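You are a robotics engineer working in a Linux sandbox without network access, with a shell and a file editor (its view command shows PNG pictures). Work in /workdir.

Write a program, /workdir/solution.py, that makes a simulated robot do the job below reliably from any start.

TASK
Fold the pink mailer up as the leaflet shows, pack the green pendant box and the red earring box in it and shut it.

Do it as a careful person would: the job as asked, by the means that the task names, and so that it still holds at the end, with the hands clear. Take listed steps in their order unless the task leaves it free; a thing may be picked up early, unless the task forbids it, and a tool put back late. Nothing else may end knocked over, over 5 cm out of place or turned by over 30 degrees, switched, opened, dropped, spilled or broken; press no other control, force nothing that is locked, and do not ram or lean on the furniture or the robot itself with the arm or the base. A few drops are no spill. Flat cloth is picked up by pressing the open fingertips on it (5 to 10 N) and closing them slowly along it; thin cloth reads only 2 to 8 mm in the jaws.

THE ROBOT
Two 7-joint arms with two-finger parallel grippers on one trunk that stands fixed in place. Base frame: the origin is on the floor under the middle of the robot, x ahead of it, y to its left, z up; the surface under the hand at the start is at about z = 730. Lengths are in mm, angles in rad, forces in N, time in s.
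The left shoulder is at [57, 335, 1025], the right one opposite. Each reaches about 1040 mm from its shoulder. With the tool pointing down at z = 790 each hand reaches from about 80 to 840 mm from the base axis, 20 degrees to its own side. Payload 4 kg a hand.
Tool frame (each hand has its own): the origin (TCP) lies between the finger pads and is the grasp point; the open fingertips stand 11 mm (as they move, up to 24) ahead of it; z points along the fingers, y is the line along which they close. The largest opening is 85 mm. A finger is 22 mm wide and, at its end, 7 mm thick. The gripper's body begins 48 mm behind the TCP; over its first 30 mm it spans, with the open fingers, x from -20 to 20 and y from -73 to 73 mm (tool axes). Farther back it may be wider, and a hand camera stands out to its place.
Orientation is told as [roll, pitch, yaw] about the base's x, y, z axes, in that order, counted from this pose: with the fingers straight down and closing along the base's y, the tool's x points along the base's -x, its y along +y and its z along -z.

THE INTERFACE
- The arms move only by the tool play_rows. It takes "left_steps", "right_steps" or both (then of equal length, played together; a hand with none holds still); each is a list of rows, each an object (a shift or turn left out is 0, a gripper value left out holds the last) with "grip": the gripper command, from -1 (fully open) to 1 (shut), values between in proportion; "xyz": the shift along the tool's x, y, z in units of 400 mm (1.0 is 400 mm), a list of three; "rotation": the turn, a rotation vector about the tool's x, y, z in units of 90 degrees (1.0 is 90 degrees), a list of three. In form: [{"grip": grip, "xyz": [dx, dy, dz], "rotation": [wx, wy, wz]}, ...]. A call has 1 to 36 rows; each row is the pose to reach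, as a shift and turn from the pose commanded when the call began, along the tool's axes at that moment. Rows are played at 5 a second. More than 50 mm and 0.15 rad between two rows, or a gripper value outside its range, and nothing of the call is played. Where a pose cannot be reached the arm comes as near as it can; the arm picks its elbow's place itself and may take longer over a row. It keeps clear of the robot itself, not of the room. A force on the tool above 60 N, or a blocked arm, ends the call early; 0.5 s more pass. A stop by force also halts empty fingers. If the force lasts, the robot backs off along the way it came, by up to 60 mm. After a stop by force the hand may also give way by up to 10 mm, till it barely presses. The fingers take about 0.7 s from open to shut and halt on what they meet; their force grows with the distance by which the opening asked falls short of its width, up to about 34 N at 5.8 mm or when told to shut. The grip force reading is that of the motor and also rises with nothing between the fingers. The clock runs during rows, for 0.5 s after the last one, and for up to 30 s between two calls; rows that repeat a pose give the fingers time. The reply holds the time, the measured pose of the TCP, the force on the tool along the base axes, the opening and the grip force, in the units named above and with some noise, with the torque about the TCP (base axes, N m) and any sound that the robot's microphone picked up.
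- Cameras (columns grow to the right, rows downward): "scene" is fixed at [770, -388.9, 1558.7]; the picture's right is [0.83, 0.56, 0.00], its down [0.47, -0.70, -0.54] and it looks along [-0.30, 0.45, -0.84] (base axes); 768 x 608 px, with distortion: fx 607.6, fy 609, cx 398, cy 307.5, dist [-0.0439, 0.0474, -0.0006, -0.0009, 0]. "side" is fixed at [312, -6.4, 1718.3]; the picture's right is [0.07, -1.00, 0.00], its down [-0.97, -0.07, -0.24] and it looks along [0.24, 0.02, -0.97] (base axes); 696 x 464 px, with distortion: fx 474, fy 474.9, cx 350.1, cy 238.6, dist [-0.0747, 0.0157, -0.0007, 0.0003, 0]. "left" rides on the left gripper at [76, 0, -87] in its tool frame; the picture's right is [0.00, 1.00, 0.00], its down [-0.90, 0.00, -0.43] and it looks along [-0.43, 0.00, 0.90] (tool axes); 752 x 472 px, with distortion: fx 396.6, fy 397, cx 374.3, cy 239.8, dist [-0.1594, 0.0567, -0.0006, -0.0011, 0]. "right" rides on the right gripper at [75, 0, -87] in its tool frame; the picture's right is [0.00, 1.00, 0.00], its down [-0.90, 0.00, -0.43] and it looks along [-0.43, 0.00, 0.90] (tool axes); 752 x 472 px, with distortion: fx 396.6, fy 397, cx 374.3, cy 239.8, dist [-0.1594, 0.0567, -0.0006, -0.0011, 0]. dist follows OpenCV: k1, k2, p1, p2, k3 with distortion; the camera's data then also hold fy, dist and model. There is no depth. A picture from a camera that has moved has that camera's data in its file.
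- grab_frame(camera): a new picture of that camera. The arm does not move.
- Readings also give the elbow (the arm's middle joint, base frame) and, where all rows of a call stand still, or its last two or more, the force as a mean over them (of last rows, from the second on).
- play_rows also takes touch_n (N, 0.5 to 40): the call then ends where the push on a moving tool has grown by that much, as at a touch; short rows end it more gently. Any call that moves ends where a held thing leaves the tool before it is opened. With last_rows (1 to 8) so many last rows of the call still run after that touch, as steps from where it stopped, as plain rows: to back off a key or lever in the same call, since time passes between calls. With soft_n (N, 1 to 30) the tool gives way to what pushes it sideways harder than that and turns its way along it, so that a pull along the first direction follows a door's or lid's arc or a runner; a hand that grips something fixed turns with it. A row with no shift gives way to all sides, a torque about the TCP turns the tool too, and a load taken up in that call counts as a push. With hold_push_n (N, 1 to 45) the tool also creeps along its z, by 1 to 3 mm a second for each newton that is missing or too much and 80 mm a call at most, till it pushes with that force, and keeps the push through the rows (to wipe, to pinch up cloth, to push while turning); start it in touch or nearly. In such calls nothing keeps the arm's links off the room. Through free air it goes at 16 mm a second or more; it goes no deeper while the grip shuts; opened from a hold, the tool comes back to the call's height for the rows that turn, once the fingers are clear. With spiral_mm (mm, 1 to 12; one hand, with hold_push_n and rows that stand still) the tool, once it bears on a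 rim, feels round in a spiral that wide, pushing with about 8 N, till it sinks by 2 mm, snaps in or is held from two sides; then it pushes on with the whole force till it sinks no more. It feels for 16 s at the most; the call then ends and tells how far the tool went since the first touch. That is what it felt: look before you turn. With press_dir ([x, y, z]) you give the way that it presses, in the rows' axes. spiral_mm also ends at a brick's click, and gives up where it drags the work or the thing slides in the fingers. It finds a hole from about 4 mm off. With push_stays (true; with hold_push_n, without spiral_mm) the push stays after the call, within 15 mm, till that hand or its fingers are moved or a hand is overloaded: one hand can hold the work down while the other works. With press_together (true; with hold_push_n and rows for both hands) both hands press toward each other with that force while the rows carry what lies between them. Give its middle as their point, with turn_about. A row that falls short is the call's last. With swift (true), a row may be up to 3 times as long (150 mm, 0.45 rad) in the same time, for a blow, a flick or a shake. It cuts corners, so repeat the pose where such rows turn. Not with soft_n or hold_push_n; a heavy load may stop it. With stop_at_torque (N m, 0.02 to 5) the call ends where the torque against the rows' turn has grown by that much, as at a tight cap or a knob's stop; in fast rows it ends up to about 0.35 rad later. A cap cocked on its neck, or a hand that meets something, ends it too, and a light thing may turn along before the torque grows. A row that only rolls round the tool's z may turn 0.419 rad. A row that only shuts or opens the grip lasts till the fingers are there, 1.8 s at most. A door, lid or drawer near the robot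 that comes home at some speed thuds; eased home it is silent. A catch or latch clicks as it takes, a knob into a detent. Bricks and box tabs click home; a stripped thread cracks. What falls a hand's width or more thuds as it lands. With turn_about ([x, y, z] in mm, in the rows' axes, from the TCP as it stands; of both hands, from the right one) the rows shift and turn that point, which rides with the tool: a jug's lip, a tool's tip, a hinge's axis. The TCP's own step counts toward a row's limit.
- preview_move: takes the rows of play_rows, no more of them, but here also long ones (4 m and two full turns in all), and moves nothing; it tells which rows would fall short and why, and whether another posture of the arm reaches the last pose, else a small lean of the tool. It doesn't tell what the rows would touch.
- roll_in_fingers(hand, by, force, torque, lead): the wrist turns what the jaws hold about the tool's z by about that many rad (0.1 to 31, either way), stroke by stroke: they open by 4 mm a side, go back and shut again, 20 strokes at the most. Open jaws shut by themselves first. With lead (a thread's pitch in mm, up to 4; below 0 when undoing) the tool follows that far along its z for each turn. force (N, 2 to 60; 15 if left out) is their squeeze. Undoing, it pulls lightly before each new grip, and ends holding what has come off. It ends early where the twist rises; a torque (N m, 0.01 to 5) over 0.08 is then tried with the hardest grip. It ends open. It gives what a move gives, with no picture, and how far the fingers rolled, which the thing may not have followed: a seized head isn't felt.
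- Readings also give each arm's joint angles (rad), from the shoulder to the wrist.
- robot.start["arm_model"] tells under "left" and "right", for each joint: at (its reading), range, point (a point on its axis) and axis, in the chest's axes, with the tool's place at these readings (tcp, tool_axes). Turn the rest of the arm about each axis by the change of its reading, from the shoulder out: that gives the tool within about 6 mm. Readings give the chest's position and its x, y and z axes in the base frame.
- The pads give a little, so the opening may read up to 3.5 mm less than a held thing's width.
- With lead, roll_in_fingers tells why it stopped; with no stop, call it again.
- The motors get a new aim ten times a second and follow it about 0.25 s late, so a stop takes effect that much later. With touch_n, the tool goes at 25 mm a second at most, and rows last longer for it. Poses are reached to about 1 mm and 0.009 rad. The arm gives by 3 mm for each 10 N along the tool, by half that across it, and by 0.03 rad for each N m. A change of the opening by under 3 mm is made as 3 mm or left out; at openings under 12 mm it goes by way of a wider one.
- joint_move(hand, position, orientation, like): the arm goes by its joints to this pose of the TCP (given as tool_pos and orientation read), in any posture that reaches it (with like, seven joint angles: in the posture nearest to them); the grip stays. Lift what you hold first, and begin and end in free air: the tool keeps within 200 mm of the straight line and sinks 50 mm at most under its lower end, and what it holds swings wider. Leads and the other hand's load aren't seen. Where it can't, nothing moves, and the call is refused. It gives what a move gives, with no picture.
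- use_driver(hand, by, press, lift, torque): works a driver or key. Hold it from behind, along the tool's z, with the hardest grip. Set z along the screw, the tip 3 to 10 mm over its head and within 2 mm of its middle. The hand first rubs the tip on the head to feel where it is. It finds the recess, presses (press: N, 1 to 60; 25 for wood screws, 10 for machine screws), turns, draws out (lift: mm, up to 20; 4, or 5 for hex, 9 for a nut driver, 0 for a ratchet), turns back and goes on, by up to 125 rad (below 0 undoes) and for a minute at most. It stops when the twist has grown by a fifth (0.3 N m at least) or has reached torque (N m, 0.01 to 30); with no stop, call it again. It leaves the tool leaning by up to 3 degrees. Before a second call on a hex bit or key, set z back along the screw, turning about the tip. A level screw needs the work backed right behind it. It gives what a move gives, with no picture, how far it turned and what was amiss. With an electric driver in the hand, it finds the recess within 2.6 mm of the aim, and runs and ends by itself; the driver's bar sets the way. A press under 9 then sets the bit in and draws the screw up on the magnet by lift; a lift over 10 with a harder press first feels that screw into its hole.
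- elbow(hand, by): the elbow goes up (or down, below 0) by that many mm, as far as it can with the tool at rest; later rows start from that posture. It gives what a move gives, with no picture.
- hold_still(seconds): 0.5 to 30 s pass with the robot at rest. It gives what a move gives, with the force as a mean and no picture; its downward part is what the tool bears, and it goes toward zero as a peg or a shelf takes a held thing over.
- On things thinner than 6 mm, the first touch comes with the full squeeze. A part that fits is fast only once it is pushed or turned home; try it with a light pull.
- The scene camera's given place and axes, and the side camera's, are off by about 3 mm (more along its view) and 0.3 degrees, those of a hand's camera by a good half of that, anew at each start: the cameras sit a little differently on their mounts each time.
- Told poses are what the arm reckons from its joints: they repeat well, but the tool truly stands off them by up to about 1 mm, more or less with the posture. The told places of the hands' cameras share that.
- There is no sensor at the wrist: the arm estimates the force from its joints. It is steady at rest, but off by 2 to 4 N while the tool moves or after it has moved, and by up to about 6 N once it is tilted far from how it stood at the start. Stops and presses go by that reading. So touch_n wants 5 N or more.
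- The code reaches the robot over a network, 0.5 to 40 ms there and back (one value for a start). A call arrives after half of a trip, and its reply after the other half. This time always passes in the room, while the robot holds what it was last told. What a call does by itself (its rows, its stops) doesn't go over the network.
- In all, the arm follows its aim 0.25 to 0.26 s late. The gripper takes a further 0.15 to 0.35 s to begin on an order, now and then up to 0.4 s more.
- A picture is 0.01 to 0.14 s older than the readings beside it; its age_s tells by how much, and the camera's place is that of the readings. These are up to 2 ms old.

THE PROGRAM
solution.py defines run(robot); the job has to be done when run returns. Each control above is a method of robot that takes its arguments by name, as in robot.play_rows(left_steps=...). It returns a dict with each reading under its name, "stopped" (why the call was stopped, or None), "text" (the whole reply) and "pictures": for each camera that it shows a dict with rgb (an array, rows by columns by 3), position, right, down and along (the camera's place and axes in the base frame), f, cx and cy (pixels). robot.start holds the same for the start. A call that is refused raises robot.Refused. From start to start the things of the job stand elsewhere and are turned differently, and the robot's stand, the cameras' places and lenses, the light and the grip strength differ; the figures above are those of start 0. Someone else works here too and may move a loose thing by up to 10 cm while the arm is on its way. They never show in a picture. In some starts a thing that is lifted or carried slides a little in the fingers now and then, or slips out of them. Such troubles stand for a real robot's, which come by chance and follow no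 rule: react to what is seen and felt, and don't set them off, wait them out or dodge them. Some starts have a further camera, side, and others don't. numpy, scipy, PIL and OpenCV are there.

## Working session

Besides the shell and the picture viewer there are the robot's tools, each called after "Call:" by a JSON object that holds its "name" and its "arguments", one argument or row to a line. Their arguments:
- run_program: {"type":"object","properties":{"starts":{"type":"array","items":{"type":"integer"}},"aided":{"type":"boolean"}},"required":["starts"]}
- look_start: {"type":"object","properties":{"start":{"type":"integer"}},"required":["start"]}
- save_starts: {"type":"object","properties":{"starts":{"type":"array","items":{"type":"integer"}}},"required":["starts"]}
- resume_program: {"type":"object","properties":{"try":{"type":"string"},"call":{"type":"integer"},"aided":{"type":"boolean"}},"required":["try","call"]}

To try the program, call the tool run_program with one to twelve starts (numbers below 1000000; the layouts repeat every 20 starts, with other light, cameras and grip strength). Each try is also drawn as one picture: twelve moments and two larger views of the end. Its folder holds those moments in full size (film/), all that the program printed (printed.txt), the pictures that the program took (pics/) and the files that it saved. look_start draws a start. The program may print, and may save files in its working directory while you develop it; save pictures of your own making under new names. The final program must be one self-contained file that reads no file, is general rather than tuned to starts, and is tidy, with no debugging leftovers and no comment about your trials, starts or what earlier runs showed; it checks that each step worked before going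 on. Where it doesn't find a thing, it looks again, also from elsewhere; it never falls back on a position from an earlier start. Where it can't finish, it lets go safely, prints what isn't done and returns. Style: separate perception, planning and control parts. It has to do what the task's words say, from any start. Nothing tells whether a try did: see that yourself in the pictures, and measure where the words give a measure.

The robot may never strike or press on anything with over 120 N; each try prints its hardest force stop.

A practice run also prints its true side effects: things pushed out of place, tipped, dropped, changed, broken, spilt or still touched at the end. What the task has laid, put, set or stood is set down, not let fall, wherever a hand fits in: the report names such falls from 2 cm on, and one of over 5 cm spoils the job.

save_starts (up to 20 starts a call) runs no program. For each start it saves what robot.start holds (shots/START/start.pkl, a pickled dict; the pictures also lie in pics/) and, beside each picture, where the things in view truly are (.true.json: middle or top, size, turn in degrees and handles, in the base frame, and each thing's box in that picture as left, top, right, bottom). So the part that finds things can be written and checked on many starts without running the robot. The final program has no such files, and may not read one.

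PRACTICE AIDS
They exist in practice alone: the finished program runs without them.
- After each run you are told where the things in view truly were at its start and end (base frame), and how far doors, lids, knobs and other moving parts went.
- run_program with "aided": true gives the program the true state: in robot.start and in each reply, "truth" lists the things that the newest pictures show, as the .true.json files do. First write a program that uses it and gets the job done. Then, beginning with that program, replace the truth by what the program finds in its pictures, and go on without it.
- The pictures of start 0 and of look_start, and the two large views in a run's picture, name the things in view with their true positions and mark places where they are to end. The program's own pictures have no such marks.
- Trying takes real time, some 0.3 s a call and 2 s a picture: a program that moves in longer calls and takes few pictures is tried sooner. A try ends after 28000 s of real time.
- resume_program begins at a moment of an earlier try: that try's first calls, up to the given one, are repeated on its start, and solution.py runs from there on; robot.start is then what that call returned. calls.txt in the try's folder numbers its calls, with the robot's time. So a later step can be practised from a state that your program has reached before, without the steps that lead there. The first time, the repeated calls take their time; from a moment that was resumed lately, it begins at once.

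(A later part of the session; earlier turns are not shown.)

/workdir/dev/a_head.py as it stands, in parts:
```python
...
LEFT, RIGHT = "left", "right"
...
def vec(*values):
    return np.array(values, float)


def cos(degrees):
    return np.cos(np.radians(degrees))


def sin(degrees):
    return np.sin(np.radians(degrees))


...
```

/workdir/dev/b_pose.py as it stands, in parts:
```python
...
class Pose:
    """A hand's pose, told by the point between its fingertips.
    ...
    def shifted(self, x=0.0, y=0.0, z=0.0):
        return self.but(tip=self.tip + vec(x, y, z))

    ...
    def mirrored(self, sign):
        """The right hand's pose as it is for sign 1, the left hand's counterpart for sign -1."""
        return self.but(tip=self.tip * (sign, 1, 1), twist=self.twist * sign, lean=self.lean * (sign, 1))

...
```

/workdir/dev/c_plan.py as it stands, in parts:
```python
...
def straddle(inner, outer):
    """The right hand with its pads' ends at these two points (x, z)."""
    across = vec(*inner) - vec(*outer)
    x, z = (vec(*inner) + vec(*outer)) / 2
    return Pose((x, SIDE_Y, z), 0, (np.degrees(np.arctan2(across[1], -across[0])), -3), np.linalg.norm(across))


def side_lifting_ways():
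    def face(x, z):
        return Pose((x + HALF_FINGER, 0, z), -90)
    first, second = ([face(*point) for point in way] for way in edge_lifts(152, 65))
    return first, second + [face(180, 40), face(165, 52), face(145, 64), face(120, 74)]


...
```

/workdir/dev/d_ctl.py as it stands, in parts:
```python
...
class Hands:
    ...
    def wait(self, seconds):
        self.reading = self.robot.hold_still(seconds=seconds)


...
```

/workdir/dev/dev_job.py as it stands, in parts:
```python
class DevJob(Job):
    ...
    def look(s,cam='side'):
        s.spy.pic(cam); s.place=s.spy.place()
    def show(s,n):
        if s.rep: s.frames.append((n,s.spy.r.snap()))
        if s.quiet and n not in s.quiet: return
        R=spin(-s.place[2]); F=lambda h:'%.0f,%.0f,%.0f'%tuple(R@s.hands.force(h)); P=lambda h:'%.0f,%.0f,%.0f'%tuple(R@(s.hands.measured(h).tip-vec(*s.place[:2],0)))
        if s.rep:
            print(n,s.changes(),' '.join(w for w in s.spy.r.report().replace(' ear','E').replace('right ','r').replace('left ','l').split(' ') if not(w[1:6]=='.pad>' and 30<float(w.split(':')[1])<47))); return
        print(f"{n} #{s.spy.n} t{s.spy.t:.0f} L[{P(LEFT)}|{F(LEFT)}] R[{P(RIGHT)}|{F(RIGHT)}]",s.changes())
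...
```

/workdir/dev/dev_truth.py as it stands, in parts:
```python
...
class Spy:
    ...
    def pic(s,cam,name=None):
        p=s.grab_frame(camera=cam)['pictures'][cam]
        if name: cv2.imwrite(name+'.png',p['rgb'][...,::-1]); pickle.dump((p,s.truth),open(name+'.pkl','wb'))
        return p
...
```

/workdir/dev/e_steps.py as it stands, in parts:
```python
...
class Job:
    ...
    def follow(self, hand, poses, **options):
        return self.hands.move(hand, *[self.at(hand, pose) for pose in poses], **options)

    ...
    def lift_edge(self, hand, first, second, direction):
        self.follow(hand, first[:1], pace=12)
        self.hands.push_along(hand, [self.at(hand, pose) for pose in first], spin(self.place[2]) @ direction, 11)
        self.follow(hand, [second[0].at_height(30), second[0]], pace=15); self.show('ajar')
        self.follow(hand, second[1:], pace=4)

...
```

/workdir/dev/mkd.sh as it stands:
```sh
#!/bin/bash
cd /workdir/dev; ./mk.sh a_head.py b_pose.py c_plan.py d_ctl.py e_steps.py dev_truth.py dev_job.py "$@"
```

Call:
{"name": "resume_program", "arguments": {
  "try": "021_start18",
  "call": 92,
  "aided": true
}}

```text
start 18: the program ran to its end; ended at 272 s after 28 calls; force stops 0; side effects: order mailer is still touched; picture: runs/023_start18/film.png
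truly, at the start (base frame, mm): pink mailer middle [426.0, 125.0, 731.0], turned -84.0 degrees; green pendant box middle [702.0, -121.0, 740.0], turned -113.0 degrees; pink mailer inside top [430.0, 125.0, 733.0], turned -84.0 degrees; red earring box middle [562.0, -76.0, 741.0], turned -82.0 degrees; pink mailer left back ear middle [500.0, 237.0, 731.0], turned to 0.0 degrees (shut 90.0, open 0.0); pink mailer back wall middle [512.0, 134.0, 731.0], turned to -0.0 degrees (shut 90.0, open 0.0); pink mailer left lid wing middle [586.0, 238.0, 731.0], turned to 0.0 degrees (shut 90.0, open 0.0); pink mailer left outer wall middle [414.0, 240.0, 731.0], turned to -0.0 degrees (shut 90.0, open 0.0); pink mailer left wall top middle [410.0, 276.0, 731.0], turned to 0.0 degrees (shut 90.0, open 0.0); pink mailer lid middle [596.0, 143.0, 731.0], turned to -0.0 degrees (shut 90.0, open 0.0); pink mailer left inner wall middle [406.0, 311.0, 731.0], turned to 0.0 degrees (shut 90.0, open 0.0); folded teal t-shirt middle [515.0, -252.0, 760.0], turned -89.0 degrees; pink mailer left front ear middle [330.0, 219.0, 731.0], turned to -0.0 degrees (shut 90.0, open 0.0); pink mailer right back ear middle [521.0, 31.0, 731.0], turned to 0.0 degrees (shut 90.0, open 0.0); pink mailer tuck flap middle [677.0, 151.0, 731.0], turned to -0.0 degrees (shut 90.0, open 0.0); pink mailer front wall middle [340.0, 116.0, 731.0], turned to 0.0 degrees (shut 90.0, open 0.0)
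truly, at the end (base frame, mm): pink mailer middle [401.0, 122.0, 731.0], turned -89.0 degrees; green pendant box middle [702.0, -121.0, 740.0], turned -113.0 degrees; red earring box middle [562.0, -76.0, 741.0], turned -82.0 degrees; pink mailer right front ear middle [365.0, 40.0, 767.0], turned to 86.1 degrees (shut 90.0, open 0.0); pink mailer right back ear middle [442.0, 39.0, 768.0], turned to 83.1 degrees (shut 90.0, open 0.0); pink mailer front wall middle [340.0, 121.0, 763.0], turned to 77.2 degrees (shut 90.0, open 0.0); pink mailer right outer wall middle [403.0, 6.0, 732.0], turned to 0.4 degrees (shut 90.0, open 0.0); pink mailer left wall top middle [400.0, 271.0, 741.0], turned to 54.6 degrees (shut 90.0, open 0.0); pink mailer left inner wall middle [400.0, 266.0, 776.0], turned to 41.9 degrees (shut 90.0, open 0.0); pink mailer back wall middle [464.0, 122.0, 763.0], turned to 74.1 degrees (shut 90.0, open 0.0); pink mailer left outer wall middle [400.0, 238.0, 735.0], turned to 6.1 degrees (shut 90.0, open 0.0); pink mailer left front ear middle [363.0, 203.0, 767.0], turned to 86.3 degrees (shut 90.0, open 0.0); pink mailer right lid wing middle [488.0, 27.0, 845.0], turned to 0.3 degrees (shut 90.0, open 0.0); pink mailer lid middle [487.0, 123.0, 845.0], turned to 0.3 degrees (shut 90.0, open 0.0); pink mailer right inner wall middle [403.0, -65.0, 732.0], turned to 0.4 degrees (shut 90.0, open 0.0); pink mailer left back ear middle [440.0, 204.0, 768.0], turned to 85.6 degrees (shut 90.0, open 0.0)
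truly, parts that move: pink mailer left back ear turns from 90 (shut) to 0 (open) degrees: 0 at the start, -0.7 to 146.4 on the way, 85.6 at the end; pink mailer back wall turns from 90 (shut) to 0 (open) degrees: -0 at the start, -0 to 80.3 on the way, 74.1 at the end; pink mailer left lid wing turns from 90 (shut) to 0 (open) degrees: 0 at the start, 0 to 0.2 on the way, 0.1 at the end; pink mailer left outer wall turns from 90 (shut) to 0 (open) degrees: -0 at the start, -0 to 29.7 on the way, 6.1 at the end; pink mailer left wall top turns from 90 (shut) to 0 (open) degrees: 0 at the start, -0.2 to 93.6 on the way, 54.6 at the end; pink mailer lid turns from 90 (shut) to 0 (open) degrees: -0 at the start, -0 to 0.5 on the way, 0.3 at the end; pink mailer left inner wall turns from 90 (shut) to 0 (open) degrees: 0 at the start, 0 to 82.6 on the way, 41.9 at the end; pink mailer left front ear turns from 90 (shut) to 0 (open) degrees: -0 at the start, -4.2 to 148.9 on the way, 86.3 at the end
free [-225.9   -0.9   44.8] [ 1.6  1.  -1. ] [ 0.37  0.37 -0.1 ] [8.9, 0.6, 39.2] []
free [-243.4   -0.8    3.7] [1.2 2.3 1.2] [ 0.26  0.4  -0.18] [8.9, 0.6, 39.2] []
(205, 10) [-2.168e+02  1.000e-01  9.700e+00] [1.6 1.  0.2] [ 0.18  0.21 -0.07] [8.9, 0.6, 39.2] []
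(190, 12) [-2.015e+02 -2.000e-01  1.180e+01] [ 1.1  0.8 -0.7] [ 0.19  0.18 -0.1 ] [9.8, 2.5, 48.1] []
(170, 12) [-1.818e+02  1.000e-01  1.190e+01] [1.4 2.7 2.2] [ 0.41  0.43 -0.01] [7.5, 6.0, 66.2] []
(160, 12) [-171.3   -0.2   12. ] [1.  1.8 3.3] [ 0.27  0.23 -0.07] [6.3, 7.8, 75.2] []
(140, 12) [-164.7   -0.6   13. ] [-21.3   1.1   5.6] [0.67 0.02 0.01] [7.0, 11.6, 77.4] []
(120, 16) [-131.2   -0.4   15.8] [-0.1  3.   2.3] [ 0.16  0.43 -0.07] [-0.0, 92.5, 72.0] []
(100, 22) [-110.8    0.3   21.8] [0.3 2.6 1.5] [ 0.01  0.3  -0.08] [3.5, 92.7, 72.6] []
(88, 24) [-99.1   0.4  23.3] [1.5 0.9 0.6] [ 0.26  0.35 -0.15] [5.8, 93.4, 72.9] []
held [-99.2   0.1  23. ] [0.7 2.2 1.1] [ 0.31  0.37 -0.13] [5.8, 93.6, 73.1] []
free [-226.6   -0.3   11. ] [ 0.8  1.4 -1.1] [ 0.11  0.21 -0.07] [6.1, 54.6, 41.9] []
```

```bash
cd /workdir/dev
cat > t5.py <<'E'
def run(robot):
    j=DevJob(robot); h=j.hands; j.look(); j.spy.pic('left'); j.spy.pic('scene'); j.look(); j.show('start')
    M=lambda way:[p.mirrored(-1) for p in way]
    face=lambda x,z:Pose((x+11,0,z),-90)
    first,second=(M(w) for w in side_lifting_ways())
    j.lift_edge(LEFT,first,second[:5],vec(1,0,0)); j.show('lifted')
    for q in((180,18),(160,12),(152,9),(146,9),(140,9),(134,9),(126,9),(116,9)):
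        j.follow(LEFT,M([face(*q)]),pace=5); j.show(q)
    h.wait(3)
    j.follow(LEFT,M([face(116,16),face(175,16),face(175,0)]),pace=12); j.show('free')
    arc=lambda a,r=63:face(83+r*cos(a),max(0,66*sin(a)-4))
    j.follow(LEFT,M([face(148,0)]),pace=5); j.show('met')
    j.follow(LEFT,M([arc(a) for a in(10,20,30,40)]),pace=4); j.show('40')
    j.follow(LEFT,M([face(115,42),face(82,45)]),pace=6); h.wait(3); j.show('90')
    j.follow(LEFT,M([face(115,42),face(150,45),face(190,90)]),pace=12); j.show('free')
    roll=M([straddle(a,b) for a,b in(((120,105),(163,55)),((92,86),(135,40)),((66,80),(108,34)),((48,68),(90,32)),((42,54),(87,30)),((46,42),(87,29)),((55,34),(86,28)),((64,30),(86,28)))])
    j.follow(LEFT,[roll[0].shifted(x=-30,z=10),roll[0]],pace=20); j.show('ready')
    for p in roll[1:]: j.follow(LEFT,[p],pace=8); j.show('roll')
    P=lambda z,w,sq=False:Pose((-80,-4,z),0,(-3,-3),w,sq)
    j.follow(LEFT,[P(28,9,True)]*8); j.show('squeezed')
    j.follow(LEFT,[P(28,50)]*5); j.show('open')
E
./mkd.sh t5.py
```

```text
ok
```

Call:
{"name": "resume_program", "arguments": {
  "try": "021_start18",
  "call": 85,
  "aided": true
}}

```text
start 18: the program ran to its end; ended at 272 s after 34 calls; force stops 1, the hardest at 60 N; side effects: order mailer is still touched; order mailer left back ear is still touched; picture: runs/024_start18/film.png
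truly, at the start (base frame, mm): pink mailer middle [426.0, 125.0, 731.0], turned -84.0 degrees; green pendant box middle [702.0, -121.0, 740.0], turned -113.0 degrees; pink mailer inside top [430.0, 125.0, 733.0], turned -84.0 degrees; red earring box middle [562.0, -76.0, 741.0], turned -82.0 degrees; pink mailer left back ear middle [500.0, 237.0, 731.0], turned to 0.0 degrees (shut 90.0, open 0.0); pink mailer back wall middle [512.0, 134.0, 731.0], turned to -0.0 degrees (shut 90.0, open 0.0); pink mailer left lid wing middle [586.0, 238.0, 731.0], turned to 0.0 degrees (shut 90.0, open 0.0); pink mailer left outer wall middle [414.0, 240.0, 731.0], turned to -0.0 degrees (shut 90.0, open 0.0); pink mailer left wall top middle [410.0, 276.0, 731.0], turned to 0.0 degrees (shut 90.0, open 0.0); pink mailer lid middle [596.0, 143.0, 731.0], turned to -0.0 degrees (shut 90.0, open 0.0); pink mailer left inner wall middle [406.0, 311.0, 731.0], turned to 0.0 degrees (shut 90.0, open 0.0); folded teal t-shirt middle [515.0, -252.0, 760.0], turned -89.0 degrees; pink mailer left front ear middle [330.0, 219.0, 731.0], turned to -0.0 degrees (shut 90.0, open 0.0); pink mailer right back ear middle [521.0, 31.0, 731.0], turned to 0.0 degrees (shut 90.0, open 0.0); pink mailer tuck flap middle [677.0, 151.0, 731.0], turned to -0.0 degrees (shut 90.0, open 0.0); pink mailer front wall middle [340.0, 116.0, 731.0], turned to 0.0 degrees (shut 90.0, open 0.0)
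truly, at the end (base frame, mm): pink mailer middle [400.0, 100.0, 731.0], turned -87.0 degrees; green pendant box middle [702.0, -121.0, 740.0], turned -113.0 degrees; red earring box middle [562.0, -76.0, 741.0], turned -82.0 degrees; pink mailer left front ear middle [357.0, 183.0, 767.0], turned to 75.6 degrees (shut 90.0, open 0.0); pink mailer left outer wall middle [393.0, 216.0, 732.0], turned to 0.1 degrees (shut 90.0, open 0.0); pink mailer left back ear middle [435.0, 179.0, 768.0], turned to 96.2 degrees (shut 90.0, open 0.0); pink mailer right front ear middle [367.0, 16.0, 767.0], turned to 85.8 degrees (shut 90.0, open 0.0); pink mailer front wall middle [339.0, 96.0, 763.0], turned to 78.3 degrees (shut 90.0, open 0.0); pink mailer left wall top middle [391.0, 251.0, 732.0], turned to -1.5 degrees (shut 90.0, open 0.0); pink mailer right back ear middle [444.0, 19.0, 768.0], turned to 82.9 degrees (shut 90.0, open 0.0); pink mailer back wall middle [463.0, 103.0, 763.0], turned to 73.7 degrees (shut 90.0, open 0.0); pink mailer right outer wall middle [406.0, -16.0, 732.0], turned to 0.1 degrees (shut 90.0, open 0.0); pink mailer left inner wall middle [389.0, 286.0, 735.0], turned to 7.5 degrees (shut 90.0, open 0.0); pink mailer left lid wing middle [481.0, 200.0, 844.0], turned to 0.1 degrees (shut 90.0, open 0.0); pink mailer lid middle [486.0, 105.0, 844.0], turned to 0.3 degrees (shut 90.0, open 0.0); pink mailer right lid wing middle [491.0, 9.0, 844.0], turned to 0.3 degrees (shut 90.0, open 0.0)
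truly, parts that move: pink mailer left back ear turns from 90 (shut) to 0 (open) degrees: 0 at the start, -0.7 to 146.4 on the way, 96.2 at the end; pink mailer back wall turns from 90 (shut) to 0 (open) degrees: -0 at the start, -0 to 80.3 on the way, 73.7 at the end; pink mailer left lid wing turns from 90 (shut) to 0 (open) degrees: 0 at the start, 0 to 0.2 on the way, 0.1 at the end; pink mailer left outer wall turns from 90 (shut) to 0 (open) degrees: -0 at the start, -0.1 to 0.3 on the way, 0.1 at the end; pink mailer left wall top turns from 90 (shut) to 0 (open) degrees: 0 at the start, -3.9 to 14.1 on the way, -1.5 at the end; pink mailer lid turns from 90 (shut) to 0 (open) degrees: -0 at the start, -0 to 0.5 on the way, 0.3 at the end; pink mailer left inner wall turns from 90 (shut) to 0 (open) degrees: 0 at the start, 0 to 29.5 on the way, 7.5 at the end; pink mailer left front ear turns from 90 (shut) to 0 (open) degrees: -0 at the start, -4.2 to 148.9 on the way, 75.6 at the end
start #4 t215 L[-236,-1,41|2,1,0] R[46,-8,5|1,-1,40] back=74 front=77 LFE=86 RBE=83 RFE=86 |-128 401 0 w0,0
ajar #8 t224 L[-235,-1,0|1,1,-0] R[46,-8,5|1,-1,41] LI=6 |-128 401 0 w0,0
lifted #9 t227 L[-220,-1,26|-15,0,7] R[46,-8,5|2,-1,41] LI=21 LT=8 |-127 401 0 w0,0
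(180, 18) #10 t228 L[-212,1,25|-36,2,18] R[53,-8,4|13,-3,45] LI=30 LT=0 |-119 402 0 w0,0
  #11 play_rows: stopped in row 3 (right hand): the force on the tool passed its limit at 60 N (the readings are from 
(160, 12) #11 t229 L[-209,1,23|1,-0,-2] R[56,-8,5|0,-2,4] LBE=85 LI=11 |-102 402 0 w0,0
(152, 9) #12 t232 L[-163,-0,9|2,0,-0] R[56,-8,5|0,-1,4] LI=8 |-102 402 0 w0,0
(146, 9) #13 t233 L[-158,0,9|1,0,-1] R[56,-8,5|0,-1,4]  |-102 402 0 w0,0
(140, 9) #14 t234 L[-152,0,9|2,0,0] R[56,-8,5|0,-1,4]  |-102 402 0 w0,0
(134, 9) #15 t235 L[-145,0,9|1,1,-1] R[56,-8,5|0,-1,4]  |-102 402 0 w0,0
(126, 9) #16 t236 L[-137,1,9|1,0,1] R[56,-8,5|0,-1,4]  |-102 402 0 w0,0
(116, 9) #17 t236 L[-128,-0,9|1,1,-1] R[56,-8,5|0,-1,4]  |-102 402 0 w0,0
free #19 t242 L[-186,0,3|2,0,8] R[56,-8,5|0,-1,4] LI=3 LT=-4 |-102 402 0 w0,0
met #20 t244 L[-162,0,3|-2,1,8] R[56,-8,5|1,-1,5]  |-100 402 1 w0,0
40 #21 t247 L[-143,-0,39|2,0,1] R[56,-8,5|1,-1,4] LI=7 LT=-2 |-100 402 1 w0,0
90 #23 t253 L[-93,0,45|1,-0,1] R[56,-8,5|1,-1,4]  |-100 402 1 w0,0
free #24 t256 L[-202,0,90|1,-1,-2] R[56,-8,5|1,-1,4]  |-100 402 1 w0,0
ready #25 t259 L[-142,-4,80|2,4,-2] R[56,-8,5|1,-1,4]  |-100 402 1 w66,0
roll #26 t261 L[-114,-4,64|1,2,-0] R[56,-8,5|0,-1,4]  |-100 403 1 w63,0
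roll #27 t262 L[-88,-5,57|2,2,-2] R[56,-8,5|0,-1,4]  |-100 403 1 w63,0
roll #28 t263 L[-69,-4,51|1,2,-0] R[56,-8,5|0,-1,4]  |-100 403 1 w56,0
roll #29 t265 L[-65,-4,42|1,3,-2] R[56,-8,5|0,-1,4]  |-100 403 1 w52,0
roll #30 t266 L[-67,-4,36|2,1,1] R[56,-8,5|0,-1,4]  |-100 403 1 w44,0
roll #31 t267 L[-71,-4,32|3,0,2] R[56,-8,5|1,-1,4] LFE=78 |-100 403 1 w32,0
roll #32 t268 L[-75,-5,29|2,1,1] R[56,-8,5|1,-1,4] LFE=71 |-100 403 1 w22,0
squeezed #33 t271 L[-80,-3,29|2,2,1] R[56,-8,5|0,-1,4] LFE=60 |-100 402 1 w0,0
open #34 t272 L[-81,-5,29|1,2,0] R[56,-8,5|0,-1,4] LBE=96 LFE=76 |-100 400 3 w50,0
```

```bash
cd /workdir/dev; ls -la; cat mkd.sh; cat a_head.py b_pose.py c_plan.py
```

```text
total 160
drwxr-xr-x 2 agent agent  4096 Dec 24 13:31 .
drwxr-xr-x 9 agent agent  4096 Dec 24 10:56 ..
-rw-r--r-- 1 agent agent  1400 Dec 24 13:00 a_head.py
-rw-r--r-- 1 agent agent  2704 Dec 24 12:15 b_pose.py
-rw-r--r-- 1 agent agent  4248 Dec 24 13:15 c_plan.py
-rw-r--r-- 1 agent agent  1476 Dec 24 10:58 cam.py
-rw-r--r-- 1 agent agent  5378 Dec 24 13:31 d_ctl.py
-rw-r--r-- 1 agent agent  1267 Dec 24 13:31 dev_job.py
-rw-r--r-- 1 agent agent  2156 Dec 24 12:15 dev_truth.py
-rw-r--r-- 1 agent agent   971 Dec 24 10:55 e1.py
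-rw-r--r-- 1 agent agent  1385 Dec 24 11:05 e2.py
-rw-r--r-- 1 agent agent  2298 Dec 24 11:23 e3.py
-rw-r--r-- 1 agent agent   997 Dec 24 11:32 e4.py
-rw-r--r-- 1 agent agent  1984 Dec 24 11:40 e5.py
-rw-r--r-- 1 agent agent   688 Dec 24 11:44 e6.py
-rw-r--r-- 1 agent agent  7907 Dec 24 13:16 e_steps.py
-rw-r--r-- 1 agent agent   974 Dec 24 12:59 fitc.py
-rw-r--r-- 1 agent agent  5132 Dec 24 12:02 geo.py
-rw-r--r-- 1 agent agent  4243 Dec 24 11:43 lib0.py
-rwxr-xr-x 1 agent agent   104 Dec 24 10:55 mk.sh
-rwxr-xr-x 1 agent agent   116 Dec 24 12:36 mkd.sh
-rw-r--r-- 1 agent agent  3046 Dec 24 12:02 model.py
-rw-r--r-- 1 agent agent 12718 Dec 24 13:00 replica.py
-rw-r--r-- 1 agent agent   214 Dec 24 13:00 s1.py
-rw-r--r-- 1 agent agent   196 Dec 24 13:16 s2.py
-rw-r--r-- 1 agent agent   296 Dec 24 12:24 sim.py
-rw-r--r-- 1 agent agent   933 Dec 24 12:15 t1.py
-rw-r--r-- 1 agent agent   218 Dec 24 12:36 t2.py
-rw-r--r-- 1 agent agent   836 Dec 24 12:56 t3.py
-rw-r--r-- 1 agent agent   373 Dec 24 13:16 t4.py
-rw-r--r-- 1 agent agent  1425 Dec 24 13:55 t5.py
#!/bin/bash
cd /workdir/dev; ./mk.sh a_head.py b_pose.py c_plan.py d_ctl.py e_steps.py dev_truth.py dev_job.py "$@"
"""Folds a card mailer, packs two small boxes into it and shuts it.

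Lengths are in mm, angles in degrees, forces in N. All work is done in the bench frame: x to the robot's
right, y away from it, z up from the table. The mailer's own frame has the same axes when it lies square
with its lid away from the robot, and its origin under the middle of its floor.
"""
import re

import cv2
import numpy as np
from scipy import ndimage, optimize
from scipy.spatial.transform import Rotation

TABLE_HEIGHT = 730.0
TO_BENCH = np.array([[0.0, -1.0, 0.0], [1.0, 0.0, 0.0], [0.0, 0.0, 1.0]])
LEFT, RIGHT = "left", "right"
OTHER = {LEFT: RIGHT, RIGHT: LEFT}
SIGN = {LEFT: -1, RIGHT: 1}
SHOULDER = {LEFT: np.array([-335.0, 57.0]), RIGHT: np.array([335.0, 57.0])}


class Trouble(Exception):
    """A step that could not be done."""


def vec(*values):
    return np.array(values, float)


def cos(degrees):
    return np.cos(np.radians(degrees))


def sin(degrees):
    return np.sin(np.radians(degrees))


def turn(axis, degrees):
    """The rotation by so many degrees about a unit axis."""
    x, y, z = axis
    cross = np.array([[0.0, -z, y], [z, 0.0, -x], [-y, x, 0.0]])
    return np.eye(3) + sin(degrees) * cross + (1 - cos(degrees)) * cross @ cross


def spin(degrees):
    return turn((0, 0, 1), degrees)


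def from_base(point):
    return TO_BENCH @ np.asarray(point, float) - vec(0, 0, TABLE_HEIGHT)


# ---------------------------------------------------------------- hand poses

DOWN = np.array([[0.0, -1.0, 0.0], [-1.0, 0.0, 0.0], [0.0, 0.0, -1.0]])
FULL_OPENING = 85.0


def tip_reach(opening):
    """How far the fingertips stand ahead of the TCP."""
    return np.sqrt(57.15 ** 2 - (opening / 2 - 5.7) ** 2) - 32.9


def leaning(lean):
    size = np.hypot(*lean)
    return turn((-lean[1] / size, lean[0] / size, 0), size) if size > 1e-6 else np.eye(3)


class Pose:
    """A hand's pose, told by the point between its fingertips.

    twist: the turn about the fingers; at 0 they close along x and the camera is on the robot's side.
    lean: the way (x, y) in which the hand's body leans from upright, as long as the angle.
    opening: the gap between the fingers; with squeeze they are told to shut on a thing that wide.
    """

    def __init__(self, tip, twist, lean=(0, 0), opening=0.0, squeeze=False):
        self.tip, self.twist, self.lean = vec(*tip), float(twist), vec(*lean)
        self.opening, self.squeeze = float(opening), squeeze

    @classmethod
    def of_tool(cls, hand, tcp, axes, opening):
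        body = -axes[:, 2]
        sideways = np.hypot(*body[:2])
        lean = body[:2] / max(sideways, 1e-9) * np.degrees(np.arctan2(sideways, body[2]))
        upright = leaning(lean).T @ axes @ DOWN.T
        twist = np.degrees(np.arctan2(upright[1, 0], upright[0, 0]))
        return cls(tcp + axes[:, 2] * tip_reach(opening), in_range(hand, twist), lean, opening)

    @property
    def axes(self):
        return leaning(self.lean) @ spin(self.twist) @ DOWN

    @property
    def tcp(self):
        return self.tip - self.axes[:, 2] * tip_reach(self.opening)

    def but(self, **changes):
        return Pose(**{**vars(self), **changes})

    def shifted(self, x=0.0, y=0.0, z=0.0):
        return self.but(tip=self.tip + vec(x, y, z))

    def at_height(self, z):
        return self.but(tip=(*self.tip[:2], z))

    def backed(self, distance):
        return self.but(tip=self.tip - distance * self.axes[:, 2])

    def mirrored(self, sign):
        """The right hand's pose as it is for sign 1, the left hand's counterpart for sign -1."""
        return self.but(tip=self.tip * (sign, 1, 1), twist=self.twist * sign, lean=self.lean * (sign, 1))

    def toward(self, other, share):
        def mix(name):
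            return getattr(self, name) * (1 - share) + getattr(other, name) * share
        return Pose(mix("tip"), mix("twist"), mix("lean"), mix("opening"), other.squeeze)


def in_range(hand, twist):
    """The same twist within the turns that this hand's wrist can make."""
    middle = -137 * SIGN[hand]
    return (twist - middle + 180) % 360 - 180 + middle


# ---------------------------------------------------------------- planning

CARD = 2.6
HALF_FINGER = 11.0
WALL_HINGE, WALL = 54.0, 64.0
FLAP_HINGE, FLAP = 223.6, 56.9
CLEAR_HEIGHT = 150.0


def edge_lifts(hinge, length):
    """Two ways of an upright finger's face, as (distance from the floor's middle, height). On the first it
    is pushed against the edge of a flat panel and takes it up by friction, far enough to leave it ajar.
    On the second it meets the edge from lower down and stays under it."""
    first = [(hinge + 3 + length * cos(angle), length * sin(angle)) for angle in [0] * 6 + list(range(3, 37, 3))]
    second = [(hinge + length + 8, 0), (hinge + length - 6, 0)]
    return first, second + [(hinge + (length - 6) * cos(angle), length * sin(angle) - 12) for angle in (18, 26, 34, 42)]


def on_wall(angle, radius=50.0):
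    """(distance from the floor's middle, height) of a point on the outside of a wall folded that far."""
    return (WALL_HINGE + radius * cos(angle) + CARD / 2 * sin(angle),
            CARD / 2 + radius * sin(angle) - CARD / 2 * cos(angle))


def face_at(way_in, x, along, height, lean=0.0, side_lean=0.0):
    """Shut fingers outside the front (way_in 1) or the back (-1) wall, with their leading corner there."""
    pose = Pose((x, -way_in * along, height), -180, (side_lean, -way_in * lean))
    return pose.but(tip=pose.tip - way_in * HALF_FINGER * pose.axes[:, 0])


def side_hold(camera_out):
    """The right hand's open fingertips on the flat right side, outside the sweep of the ears."""
    return Pose((143, 0, 8), -270 if camera_out else -90, (27, 0), 76)


def front_lifting_ways(x):
    away = -12 * np.sign(x)
    first, second = ([face_at(1, x, *point) for point in way] for way in edge_lifts(WALL_HINGE, WALL))
    push = [face_at(1, x, 84, 36, side_lean=away / 2), face_at(1, x, 68, 44, side_lean=away)]
    return first, second, push + [face_at(1, x, *on_wall(angle), side_lean=away) for angle in (90, 104, 118)]


def front_pinch(floor, wall, opening=CARD, sunk=0.0):
    """The left hand on the front wall, with the floor raised about its back edge and the wall at that
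    angle to the table."""
    hinge = vec(WALL_HINGE, CARD / 2) + (2 * WALL_HINGE - sunk) * vec(-cos(floor), sin(floor))
    y, z = hinge + 33 * vec(-cos(wall), sin(wall))
    return Pose((-30, y, z), 90, (0, wall - 90), opening, squeeze=opening == CARD)


def overbending_way(way_in, x, leans):
    return [face_at(way_in, x, *on_wall(angle), lean=lean, side_lean=-12)
            for angle, lean in zip((60, 75, 90, 105, 120, 135, 147), leans)]


def floor_hold(x=-45):
    """The left hand's shut fingers on the floor, away from the right side."""
    return Pose((x, -8, 4), -90, (-12, -2))


def ear_way(way_in):
    """The right hand's way round the hinge of the front (way_in 1) or the back (-1) ear."""
    way = []
    for angle in np.arange(-20, 151, 17):
        x, y = vec(80, -56) + 33 * vec(cos(angle), sin(angle)) + np.hypot(7 * sin(angle), 12 * cos(angle)) * vec(sin(angle), -cos(angle))
        swing = np.interp(angle, (20, 150), (4, 8) if way_in > 0 else (0, 12))
        way.append(Pose((x, way_in * y, 14), 0, (48, way_in * swing)))
    return way


SIDE_Y = -4.0


def straddle(inner, outer):
    """The right hand with its pads' ends at these two points (x, z)."""
    across = vec(*inner) - vec(*outer)
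    x, z = (vec(*inner) + vec(*outer)) / 2
    return Pose((x, SIDE_Y, z), 0, (np.degrees(np.arctan2(across[1], -across[0])), -3), np.linalg.norm(across))


def side_lifting_ways():
    def face(x, z):
        return Pose((x + HALF_FINGER, 0, z), -90)
    first, second = ([face(*point) for point in way] for way in edge_lifts(152, 65))
    return first, second + [face(180, 40), face(165, 52), face(145, 64), face(120, 74)]


def rolling_way():
    """The right hand's way from outside the half-raised side until its open fingers straddle it."""
    return [straddle(inner, outer) for inner, outer in (
        ((180, 42), (186, 32)), ((150, 50), (161, 31)), ((126, 66), (146, 31)), ((102, 80), (126, 32)),
        ((76, 92), (104, 34)), ((52, 90), (89, 34)), ((38, 72), (87, 32)), ((38, 56), (87, 30)), ((45, 43), (87, 29)),
        ((55, 34), (86, 28)), ((64, 30), (86, 28)))]
```

```bash
cd /workdir/dev; cat d_ctl.py e_steps.py
```

```text
# ---------------------------------------------------------------- control

ROWS_PER_CALL = 36
ARM_GIVE = 0.5


class Hands:
    """Moves the two hands along poses in the bench frame and keeps their readings."""

    def __init__(self, robot):
        self.robot = robot
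        self.reading = robot.start
        self.aim = {hand: self.measured(hand) for hand in SIGN}
        self.unloaded = {}

    def measured(self, hand):
        turned = Rotation.from_euler("xyz", self.reading[hand + "_orientation"]).as_matrix()
        axes = TO_BENCH @ turned @ np.diag([-1.0, 1.0, -1.0])
        return Pose.of_tool(hand, from_base(self.reading[hand + "_tool_pos"]), axes, self.opening(hand))

    def opening(self, hand):
        return float(np.clip(self.reading[hand + "_width"], 0, FULL_OPENING))

    def force(self, hand):
        return TO_BENCH @ np.asarray(self.reading[hand + "_ft_force"], float)

    def resync(self, hand):
        """Takes the place that the hand has reached as its aim."""
        aim, real = self.aim[hand], self.measured(hand)
        tip = real.tcp + real.axes[:, 2] * tip_reach(aim.opening)
        self.aim[hand] = real.but(tip=tip, opening=aim.opening, squeeze=aim.squeeze)

    def rows(self, hand, poses):
        tcp, axes = self.aim[hand].tcp, self.aim[hand].axes
        return [{"xyz": (axes.T @ (pose.tcp - tcp) / 400).tolist(),
                 "rotation": (Rotation.from_matrix(axes.T @ pose.axes).as_rotvec() / (np.pi / 2)).tolist(),
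                 "grip": 1.0 if pose.squeeze else float(np.clip(1 - 2 * pose.opening / FULL_OPENING, -1, 1))}
                for pose in poses]

    def play(self, poses, **options):
        """Plays equally long lists of poses, one for each moving hand; tells why it ended early, or None."""
        first, count = 0, len(next(iter(poses.values())))
        while first < count:
            batch = {hand: some[first:first + ROWS_PER_CALL] for hand, some in poses.items()}
            steps = {hand + "_steps": self.rows(hand, some) for hand, some in batch.items()}
            self.reading = self.robot.play_rows(**steps, **options)
            ended = self.reading["stopped"] or ("out of reach" if "out of reach" in self.reading["text"] else None)
            self.aim.update({hand: some[-1] for hand, some in batch.items()})
            for hand in SIGN if self.reading["stopped"] else batch if ended or "hold_push_n" in options else ():
                self.resync(hand)
            if not ended:
                first += ROWS_PER_CALL
            elif "left the tool" in ended and not any(some[-1].squeeze for some in batch.values()):
                row = re.search(r"row (\d+)", ended)
                rest = {hand: some[first + (int(row[1]) - 1 if row else 0):] for hand, some in poses.items()}
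                return self.move_both(rest, **options)
            else:
                return ended
        return None

    def move_both(self, ways, pace=45.0, turning=8.0, **options):
        """Takes each hand through its list of poses, in step, by at most pace mm and turning degrees a row."""
        last = {hand: self.aim[hand] for hand in ways}
        poses = {hand: [] for hand in ways}
        for index in range(max(len(way) for way in ways.values())):
            goal = {hand: way[min(index, len(way) - 1)] for hand, way in ways.items()}
            count = max(rows_between(last[hand], goal[hand], pace, turning) for hand in ways)
            for hand in ways:
                poses[hand] += [last[hand].toward(goal[hand], (row + 1) / count) for row in range(count)]
            last = goal
        return self.play(poses, **options)

    def move(self, hand, *way, **options):
        return self.move_both({hand: way}, **options)

    def press(self, hand, force):
        """From just over a surface, bears on it with that force and with next to none along it."""
        self.unloaded[hand] = self.aim[hand]
        wanted = self.force(hand) + vec(0, 0, force)
        inward = SHOULDER[hand] - self.aim[hand].tip[:2]
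        shift = vec(*inward / np.linalg.norm(inward) * 0.12 * force, -2 - 0.42 * force)
        for _ in range(4):
            self.move(hand, *[self.aim[hand].shifted(*shift)] * 2, pace=8)
            shift = (self.force(hand) - wanted) * ARM_GIVE
            if np.linalg.norm(shift) < 2:
                break

    def ease(self, hand, height=0.0):
        """Ends a press and lifts the hand."""
        free = self.unloaded.pop(hand)
        self.move(hand, free, free.shifted(z=height), pace=14)

    def push_along(self, hand, poses, direction, force):
        """Follows poses while pushing that way with a steady force, then backs off."""
        self.play({hand: poses}, hold_push_n=force, press_dir=(self.aim[hand].axes.T @ direction).tolist())
        self.move(hand, self.aim[hand].shifted(*-direction * (ARM_GIVE * force + 12)), pace=10)
        self.resync(hand)

    def wait(self, seconds):
        self.reading = self.robot.hold_still(seconds=seconds)


def rows_between(start, end, pace, turning):
    angle = np.hypot(abs(end.twist - start.twist), np.linalg.norm(end.lean - start.lean))
    shift = np.linalg.norm(end.tip - start.tip) / pace
    swing = (np.linalg.norm(end.tip - start.tip) + 24 * np.radians(angle) + abs(end.opening - start.opening) / 5) / 48
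    return max(1, int(np.ceil(max(shift, swing, angle / turning) - 1e-6)))


# ---------------------------------------------------------------- the job

class Job:
    def __init__(self, hands, eyes):
        self.hands, self.eyes = hands, eyes
        self.place = None

    def at(self, hand, pose):
        """A pose in the mailer's frame as that hand's pose in the bench frame."""
        x, y, yaw = self.place
        turned = spin(yaw)
        return pose.but(tip=turned @ pose.tip + vec(x, y, 0), twist=in_range(hand, pose.twist + yaw),
                        lean=turned[:2, :2] @ pose.lean)

    def follow(self, hand, poses, **options):
        return self.hands.move(hand, *[self.at(hand, pose) for pose in poses], **options)

    def travel(self, goals, height=CLEAR_HEIGHT):
        """Brings hands up, over and down to poses in the bench frame."""
        ways = {}
        for hand, goal in goals.items():
            start = self.hands.aim[hand]
            ways[hand] = [start.at_height(max(start.tip[2], height)), goal.at_height(max(goal.tip[2], height)), goal]
        self.hands.move_both(ways)

    def hold_down(self, hand, pose, force):
        self.follow(hand, [pose.shifted(z=2)], pace=25)
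        self.hands.press(hand, force)

    def lift_edge(self, hand, first, second, direction):
        self.follow(hand, first[:1], pace=12)
        self.hands.push_along(hand, [self.at(hand, pose) for pose in first], spin(self.place[2]) @ direction, 11)
        self.follow(hand, [second[0].at_height(30), second[0]], pace=15); self.show('ajar')
        self.follow(hand, second[1:], pace=4)

    def raise_front_wall(self):
        holder = LEFT if self.place[2] > 12 else RIGHT
        pusher, sign = OTHER[holder], SIGN[holder]
        hold = Pose((38, 32, 5), -180, (32, 6)).mirrored(sign)
        first, second, fold = front_lifting_ways(26 * sign)
        self.travel({holder: self.at(holder, hold.at_height(40)), pusher: self.at(pusher, second[0].at_height(40))})
        self.hold_down(holder, hold, 42); self.show('held')
        self.lift_edge(pusher, first, second, vec(0, 1, 0)); self.show('lifted')
        self.follow(pusher, fold, pace=8)
        self.hands.wait(2); self.show('up')
        self.follow(pusher, fold[-2::-1] + [fold[0].shifted(y=-15), fold[0].shifted(y=-15, z=50)], pace=15)
        self.hands.ease(holder, 25); self.show('done')

    def slide_to(self, goal):
        hand = LEFT
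        wide = front_pinch(0, 78, 60).shifted(y=-8, z=4)
        self.travel({hand: self.at(hand, wide), RIGHT: Pose((goal[0] + 260, goal[1] + 100, 170), -180, (25, 0))}, height=90)
        pinch = front_pinch(0, 78)
        self.follow(hand, [pinch.but(opening=30, squeeze=False)] * 2 + [pinch] * 5); self.show('pinched')
        start, way = vec(*self.place), []
        for share in np.linspace(0, 1, 7):
            self.place = start + share * (vec(*goal) - start)
            way.append(self.at(hand, pinch.shifted(z=4)))
        self.hands.move(hand, *way, self.at(hand, pinch), pace=12, turning=3); self.show('slid')

    def raise_back_wall(self):
        hold = Pose((50, 190, 5), -180, (28, 8))
        self.travel({RIGHT: self.at(RIGHT, hold.at_height(40))})
        self.hold_down(RIGHT, hold, 20); self.show('held')
        way = [front_pinch(floor, wall, sunk=sunk) for floor, wall, sunk in
               ((0, 78, 0), (15, 85, 0), (30, 92, 0), (45, 99, 0.5), (60, 106, 1), (75, 112, 1.5), (90, 116, 2),
                (102, 118, 2), (115, 120, 2))]
        self.follow(LEFT, way[1:], pace=12)
        self.hands.wait(5); self.show('over')
        self.follow(LEFT, way[-2:4:-1] + [front_pinch(66, 110)], pace=14); self.show('eased')
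        self.hands.ease(RIGHT)
        self.follow(RIGHT, [hold.shifted(x=20, z=25), hold.shifted(x=150, z=50)], pace=25); self.show('off')
        self.follow(LEFT, [front_pinch(floor, 110) for floor in (52, 39, 26, 13, 0, 0, 0, 0, 0, 0)], pace=14); self.show('down')
        self.follow(LEFT, [front_pinch(0, wall) for wall in (96, 84, 72)], pace=14)
        free = front_pinch(0, 72, 60).shifted(y=-6, z=4)
        self.follow(LEFT, [free] * 4 + [free.backed(60)]); self.show('let go')

    def overbend_walls(self):
        holder, pusher = RIGHT, LEFT
        hold = side_hold(True)
        fold = overbending_way(1, 45, [0] * 7)
        ready = face_at(1, 45, 120, 30, side_lean=-12)
        self.travel({holder: self.at(holder, hold.at_height(40)), pusher: self.at(pusher, ready)}, height=90)
        self.hold_down(holder, hold, 42); self.show('held')
        self.follow(pusher, fold, pace=10)
        self.hands.wait(7); self.show('front over')
        self.follow(pusher, fold[-2:0:-1] + [fold[1].at_height(90)], pace=15); self.show('front done')
        fold = overbending_way(-1, 45, (32, 32, 28, 20, 12, 5, 0))
        fold = fold[2:]
        behind = face_at(-1, 45, 215, 150, side_lean=-12)
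        self.follow(pusher, [face_at(1, 45, 60, 255, side_lean=-12), behind.at_height(255), behind], pace=40); self.show('behind')
        self.follow(pusher, [face_at(-1, 45, *q, side_lean=-12) for q in ((150, 140, 15), (110, 140, 28), (76, 140, 32), (66, 90, 32))], pace=10); self.show('in')
        self.follow(pusher, fold, pace=10)
        self.hands.wait(7); self.show('back over')
        self.follow(pusher, fold[-2::-1] + [fold[0].shifted(y=35, z=10)], pace=15)
        self.hands.ease(holder, 25); self.show('done')


    def swap(self, goals):
        """Brings hands out to their own sides of the standing mailer, turns them there and takes them in
        to poses in its frame."""
        ways = {}
        for hand, goal in goals.items():
            start, goal = self.hands.aim[hand], self.at(hand, goal)
            park = self.at(hand, Pose((215 * SIGN[hand], -25, 130), 0))
            ways[hand] = [start.at_height(max(start.tip[2], 95)), park.but(twist=start.twist, opening=start.opening),
                          park.but(twist=goal.twist, opening=goal.opening), goal.at_height(max(goal.tip[2], 95)), goal]
        self.hands.move_both(ways)

    def fold_ears(self, hand):
        sign = SIGN[hand]
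        hold = floor_hold().mirrored(sign)
        front, back = ([pose.mirrored(sign) for pose in ear_way(way_in)] for way_in in (1, -1))
        self.swap({OTHER[hand]: hold.at_height(40), hand: front[0].shifted(x=35 * sign, z=12)})
        self.hold_down(OTHER[hand], hold, 30); self.show('held')
        for way in (front, back):
            self.follow(hand, [way[0].shifted(x=35 * sign, z=12)], pace=30)
            self.follow(hand, way, pace=10)
            self.hands.wait(5); self.show('over')
            self.follow(hand, way[-2:4:-1] + [way[5].shifted(x=45 * sign, z=12)], pace=16); self.show('ear')
        self.hands.ease(OTHER[hand], 10)

    def fold_side(self, hand, pinched):
        sign = SIGN[hand]
        hold = floor_hold().mirrored(sign)
        first, second, roll = ([pose.mirrored(sign) for pose in way] for way in (*side_lifting_ways(), rolling_way()))
        if pinched:
            self.swap({hand: second[0].at_height(40)})
            self.hands.press(OTHER[hand], 25)
        else:
            self.swap({OTHER[hand]: hold.at_height(40), hand: second[0].at_height(40)})
            self.hold_down(OTHER[hand], hold, 42)
        self.show('held')
        self.lift_edge(hand, first, second[:6], vec(-sign, 0, 0)); self.show('lifted')
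        self.follow(hand, second[6:], pace=8); self.show('push')
        self.follow(hand, [second[-1].shifted(x=110 * sign, z=30)], pace=20); self.show('set')
        self.follow(hand, [roll[0].shifted(x=50 * sign), roll[0].shifted(x=15 * sign)], pace=20)
        self.follow(hand, roll[:6], pace=8); self.show('roll')
        for p in roll[6:]: self.follow(hand, [p], pace=8); self.show('roll')
        self.follow(hand, [roll[-1].but(tip=(80 * sign, SIDE_Y, 28), lean=(3 * sign, -3), opening=9, squeeze=True)] * 6); self.show('squeezed')
        self.hands.ease(OTHER[hand], 0 if pinched else 10)
```

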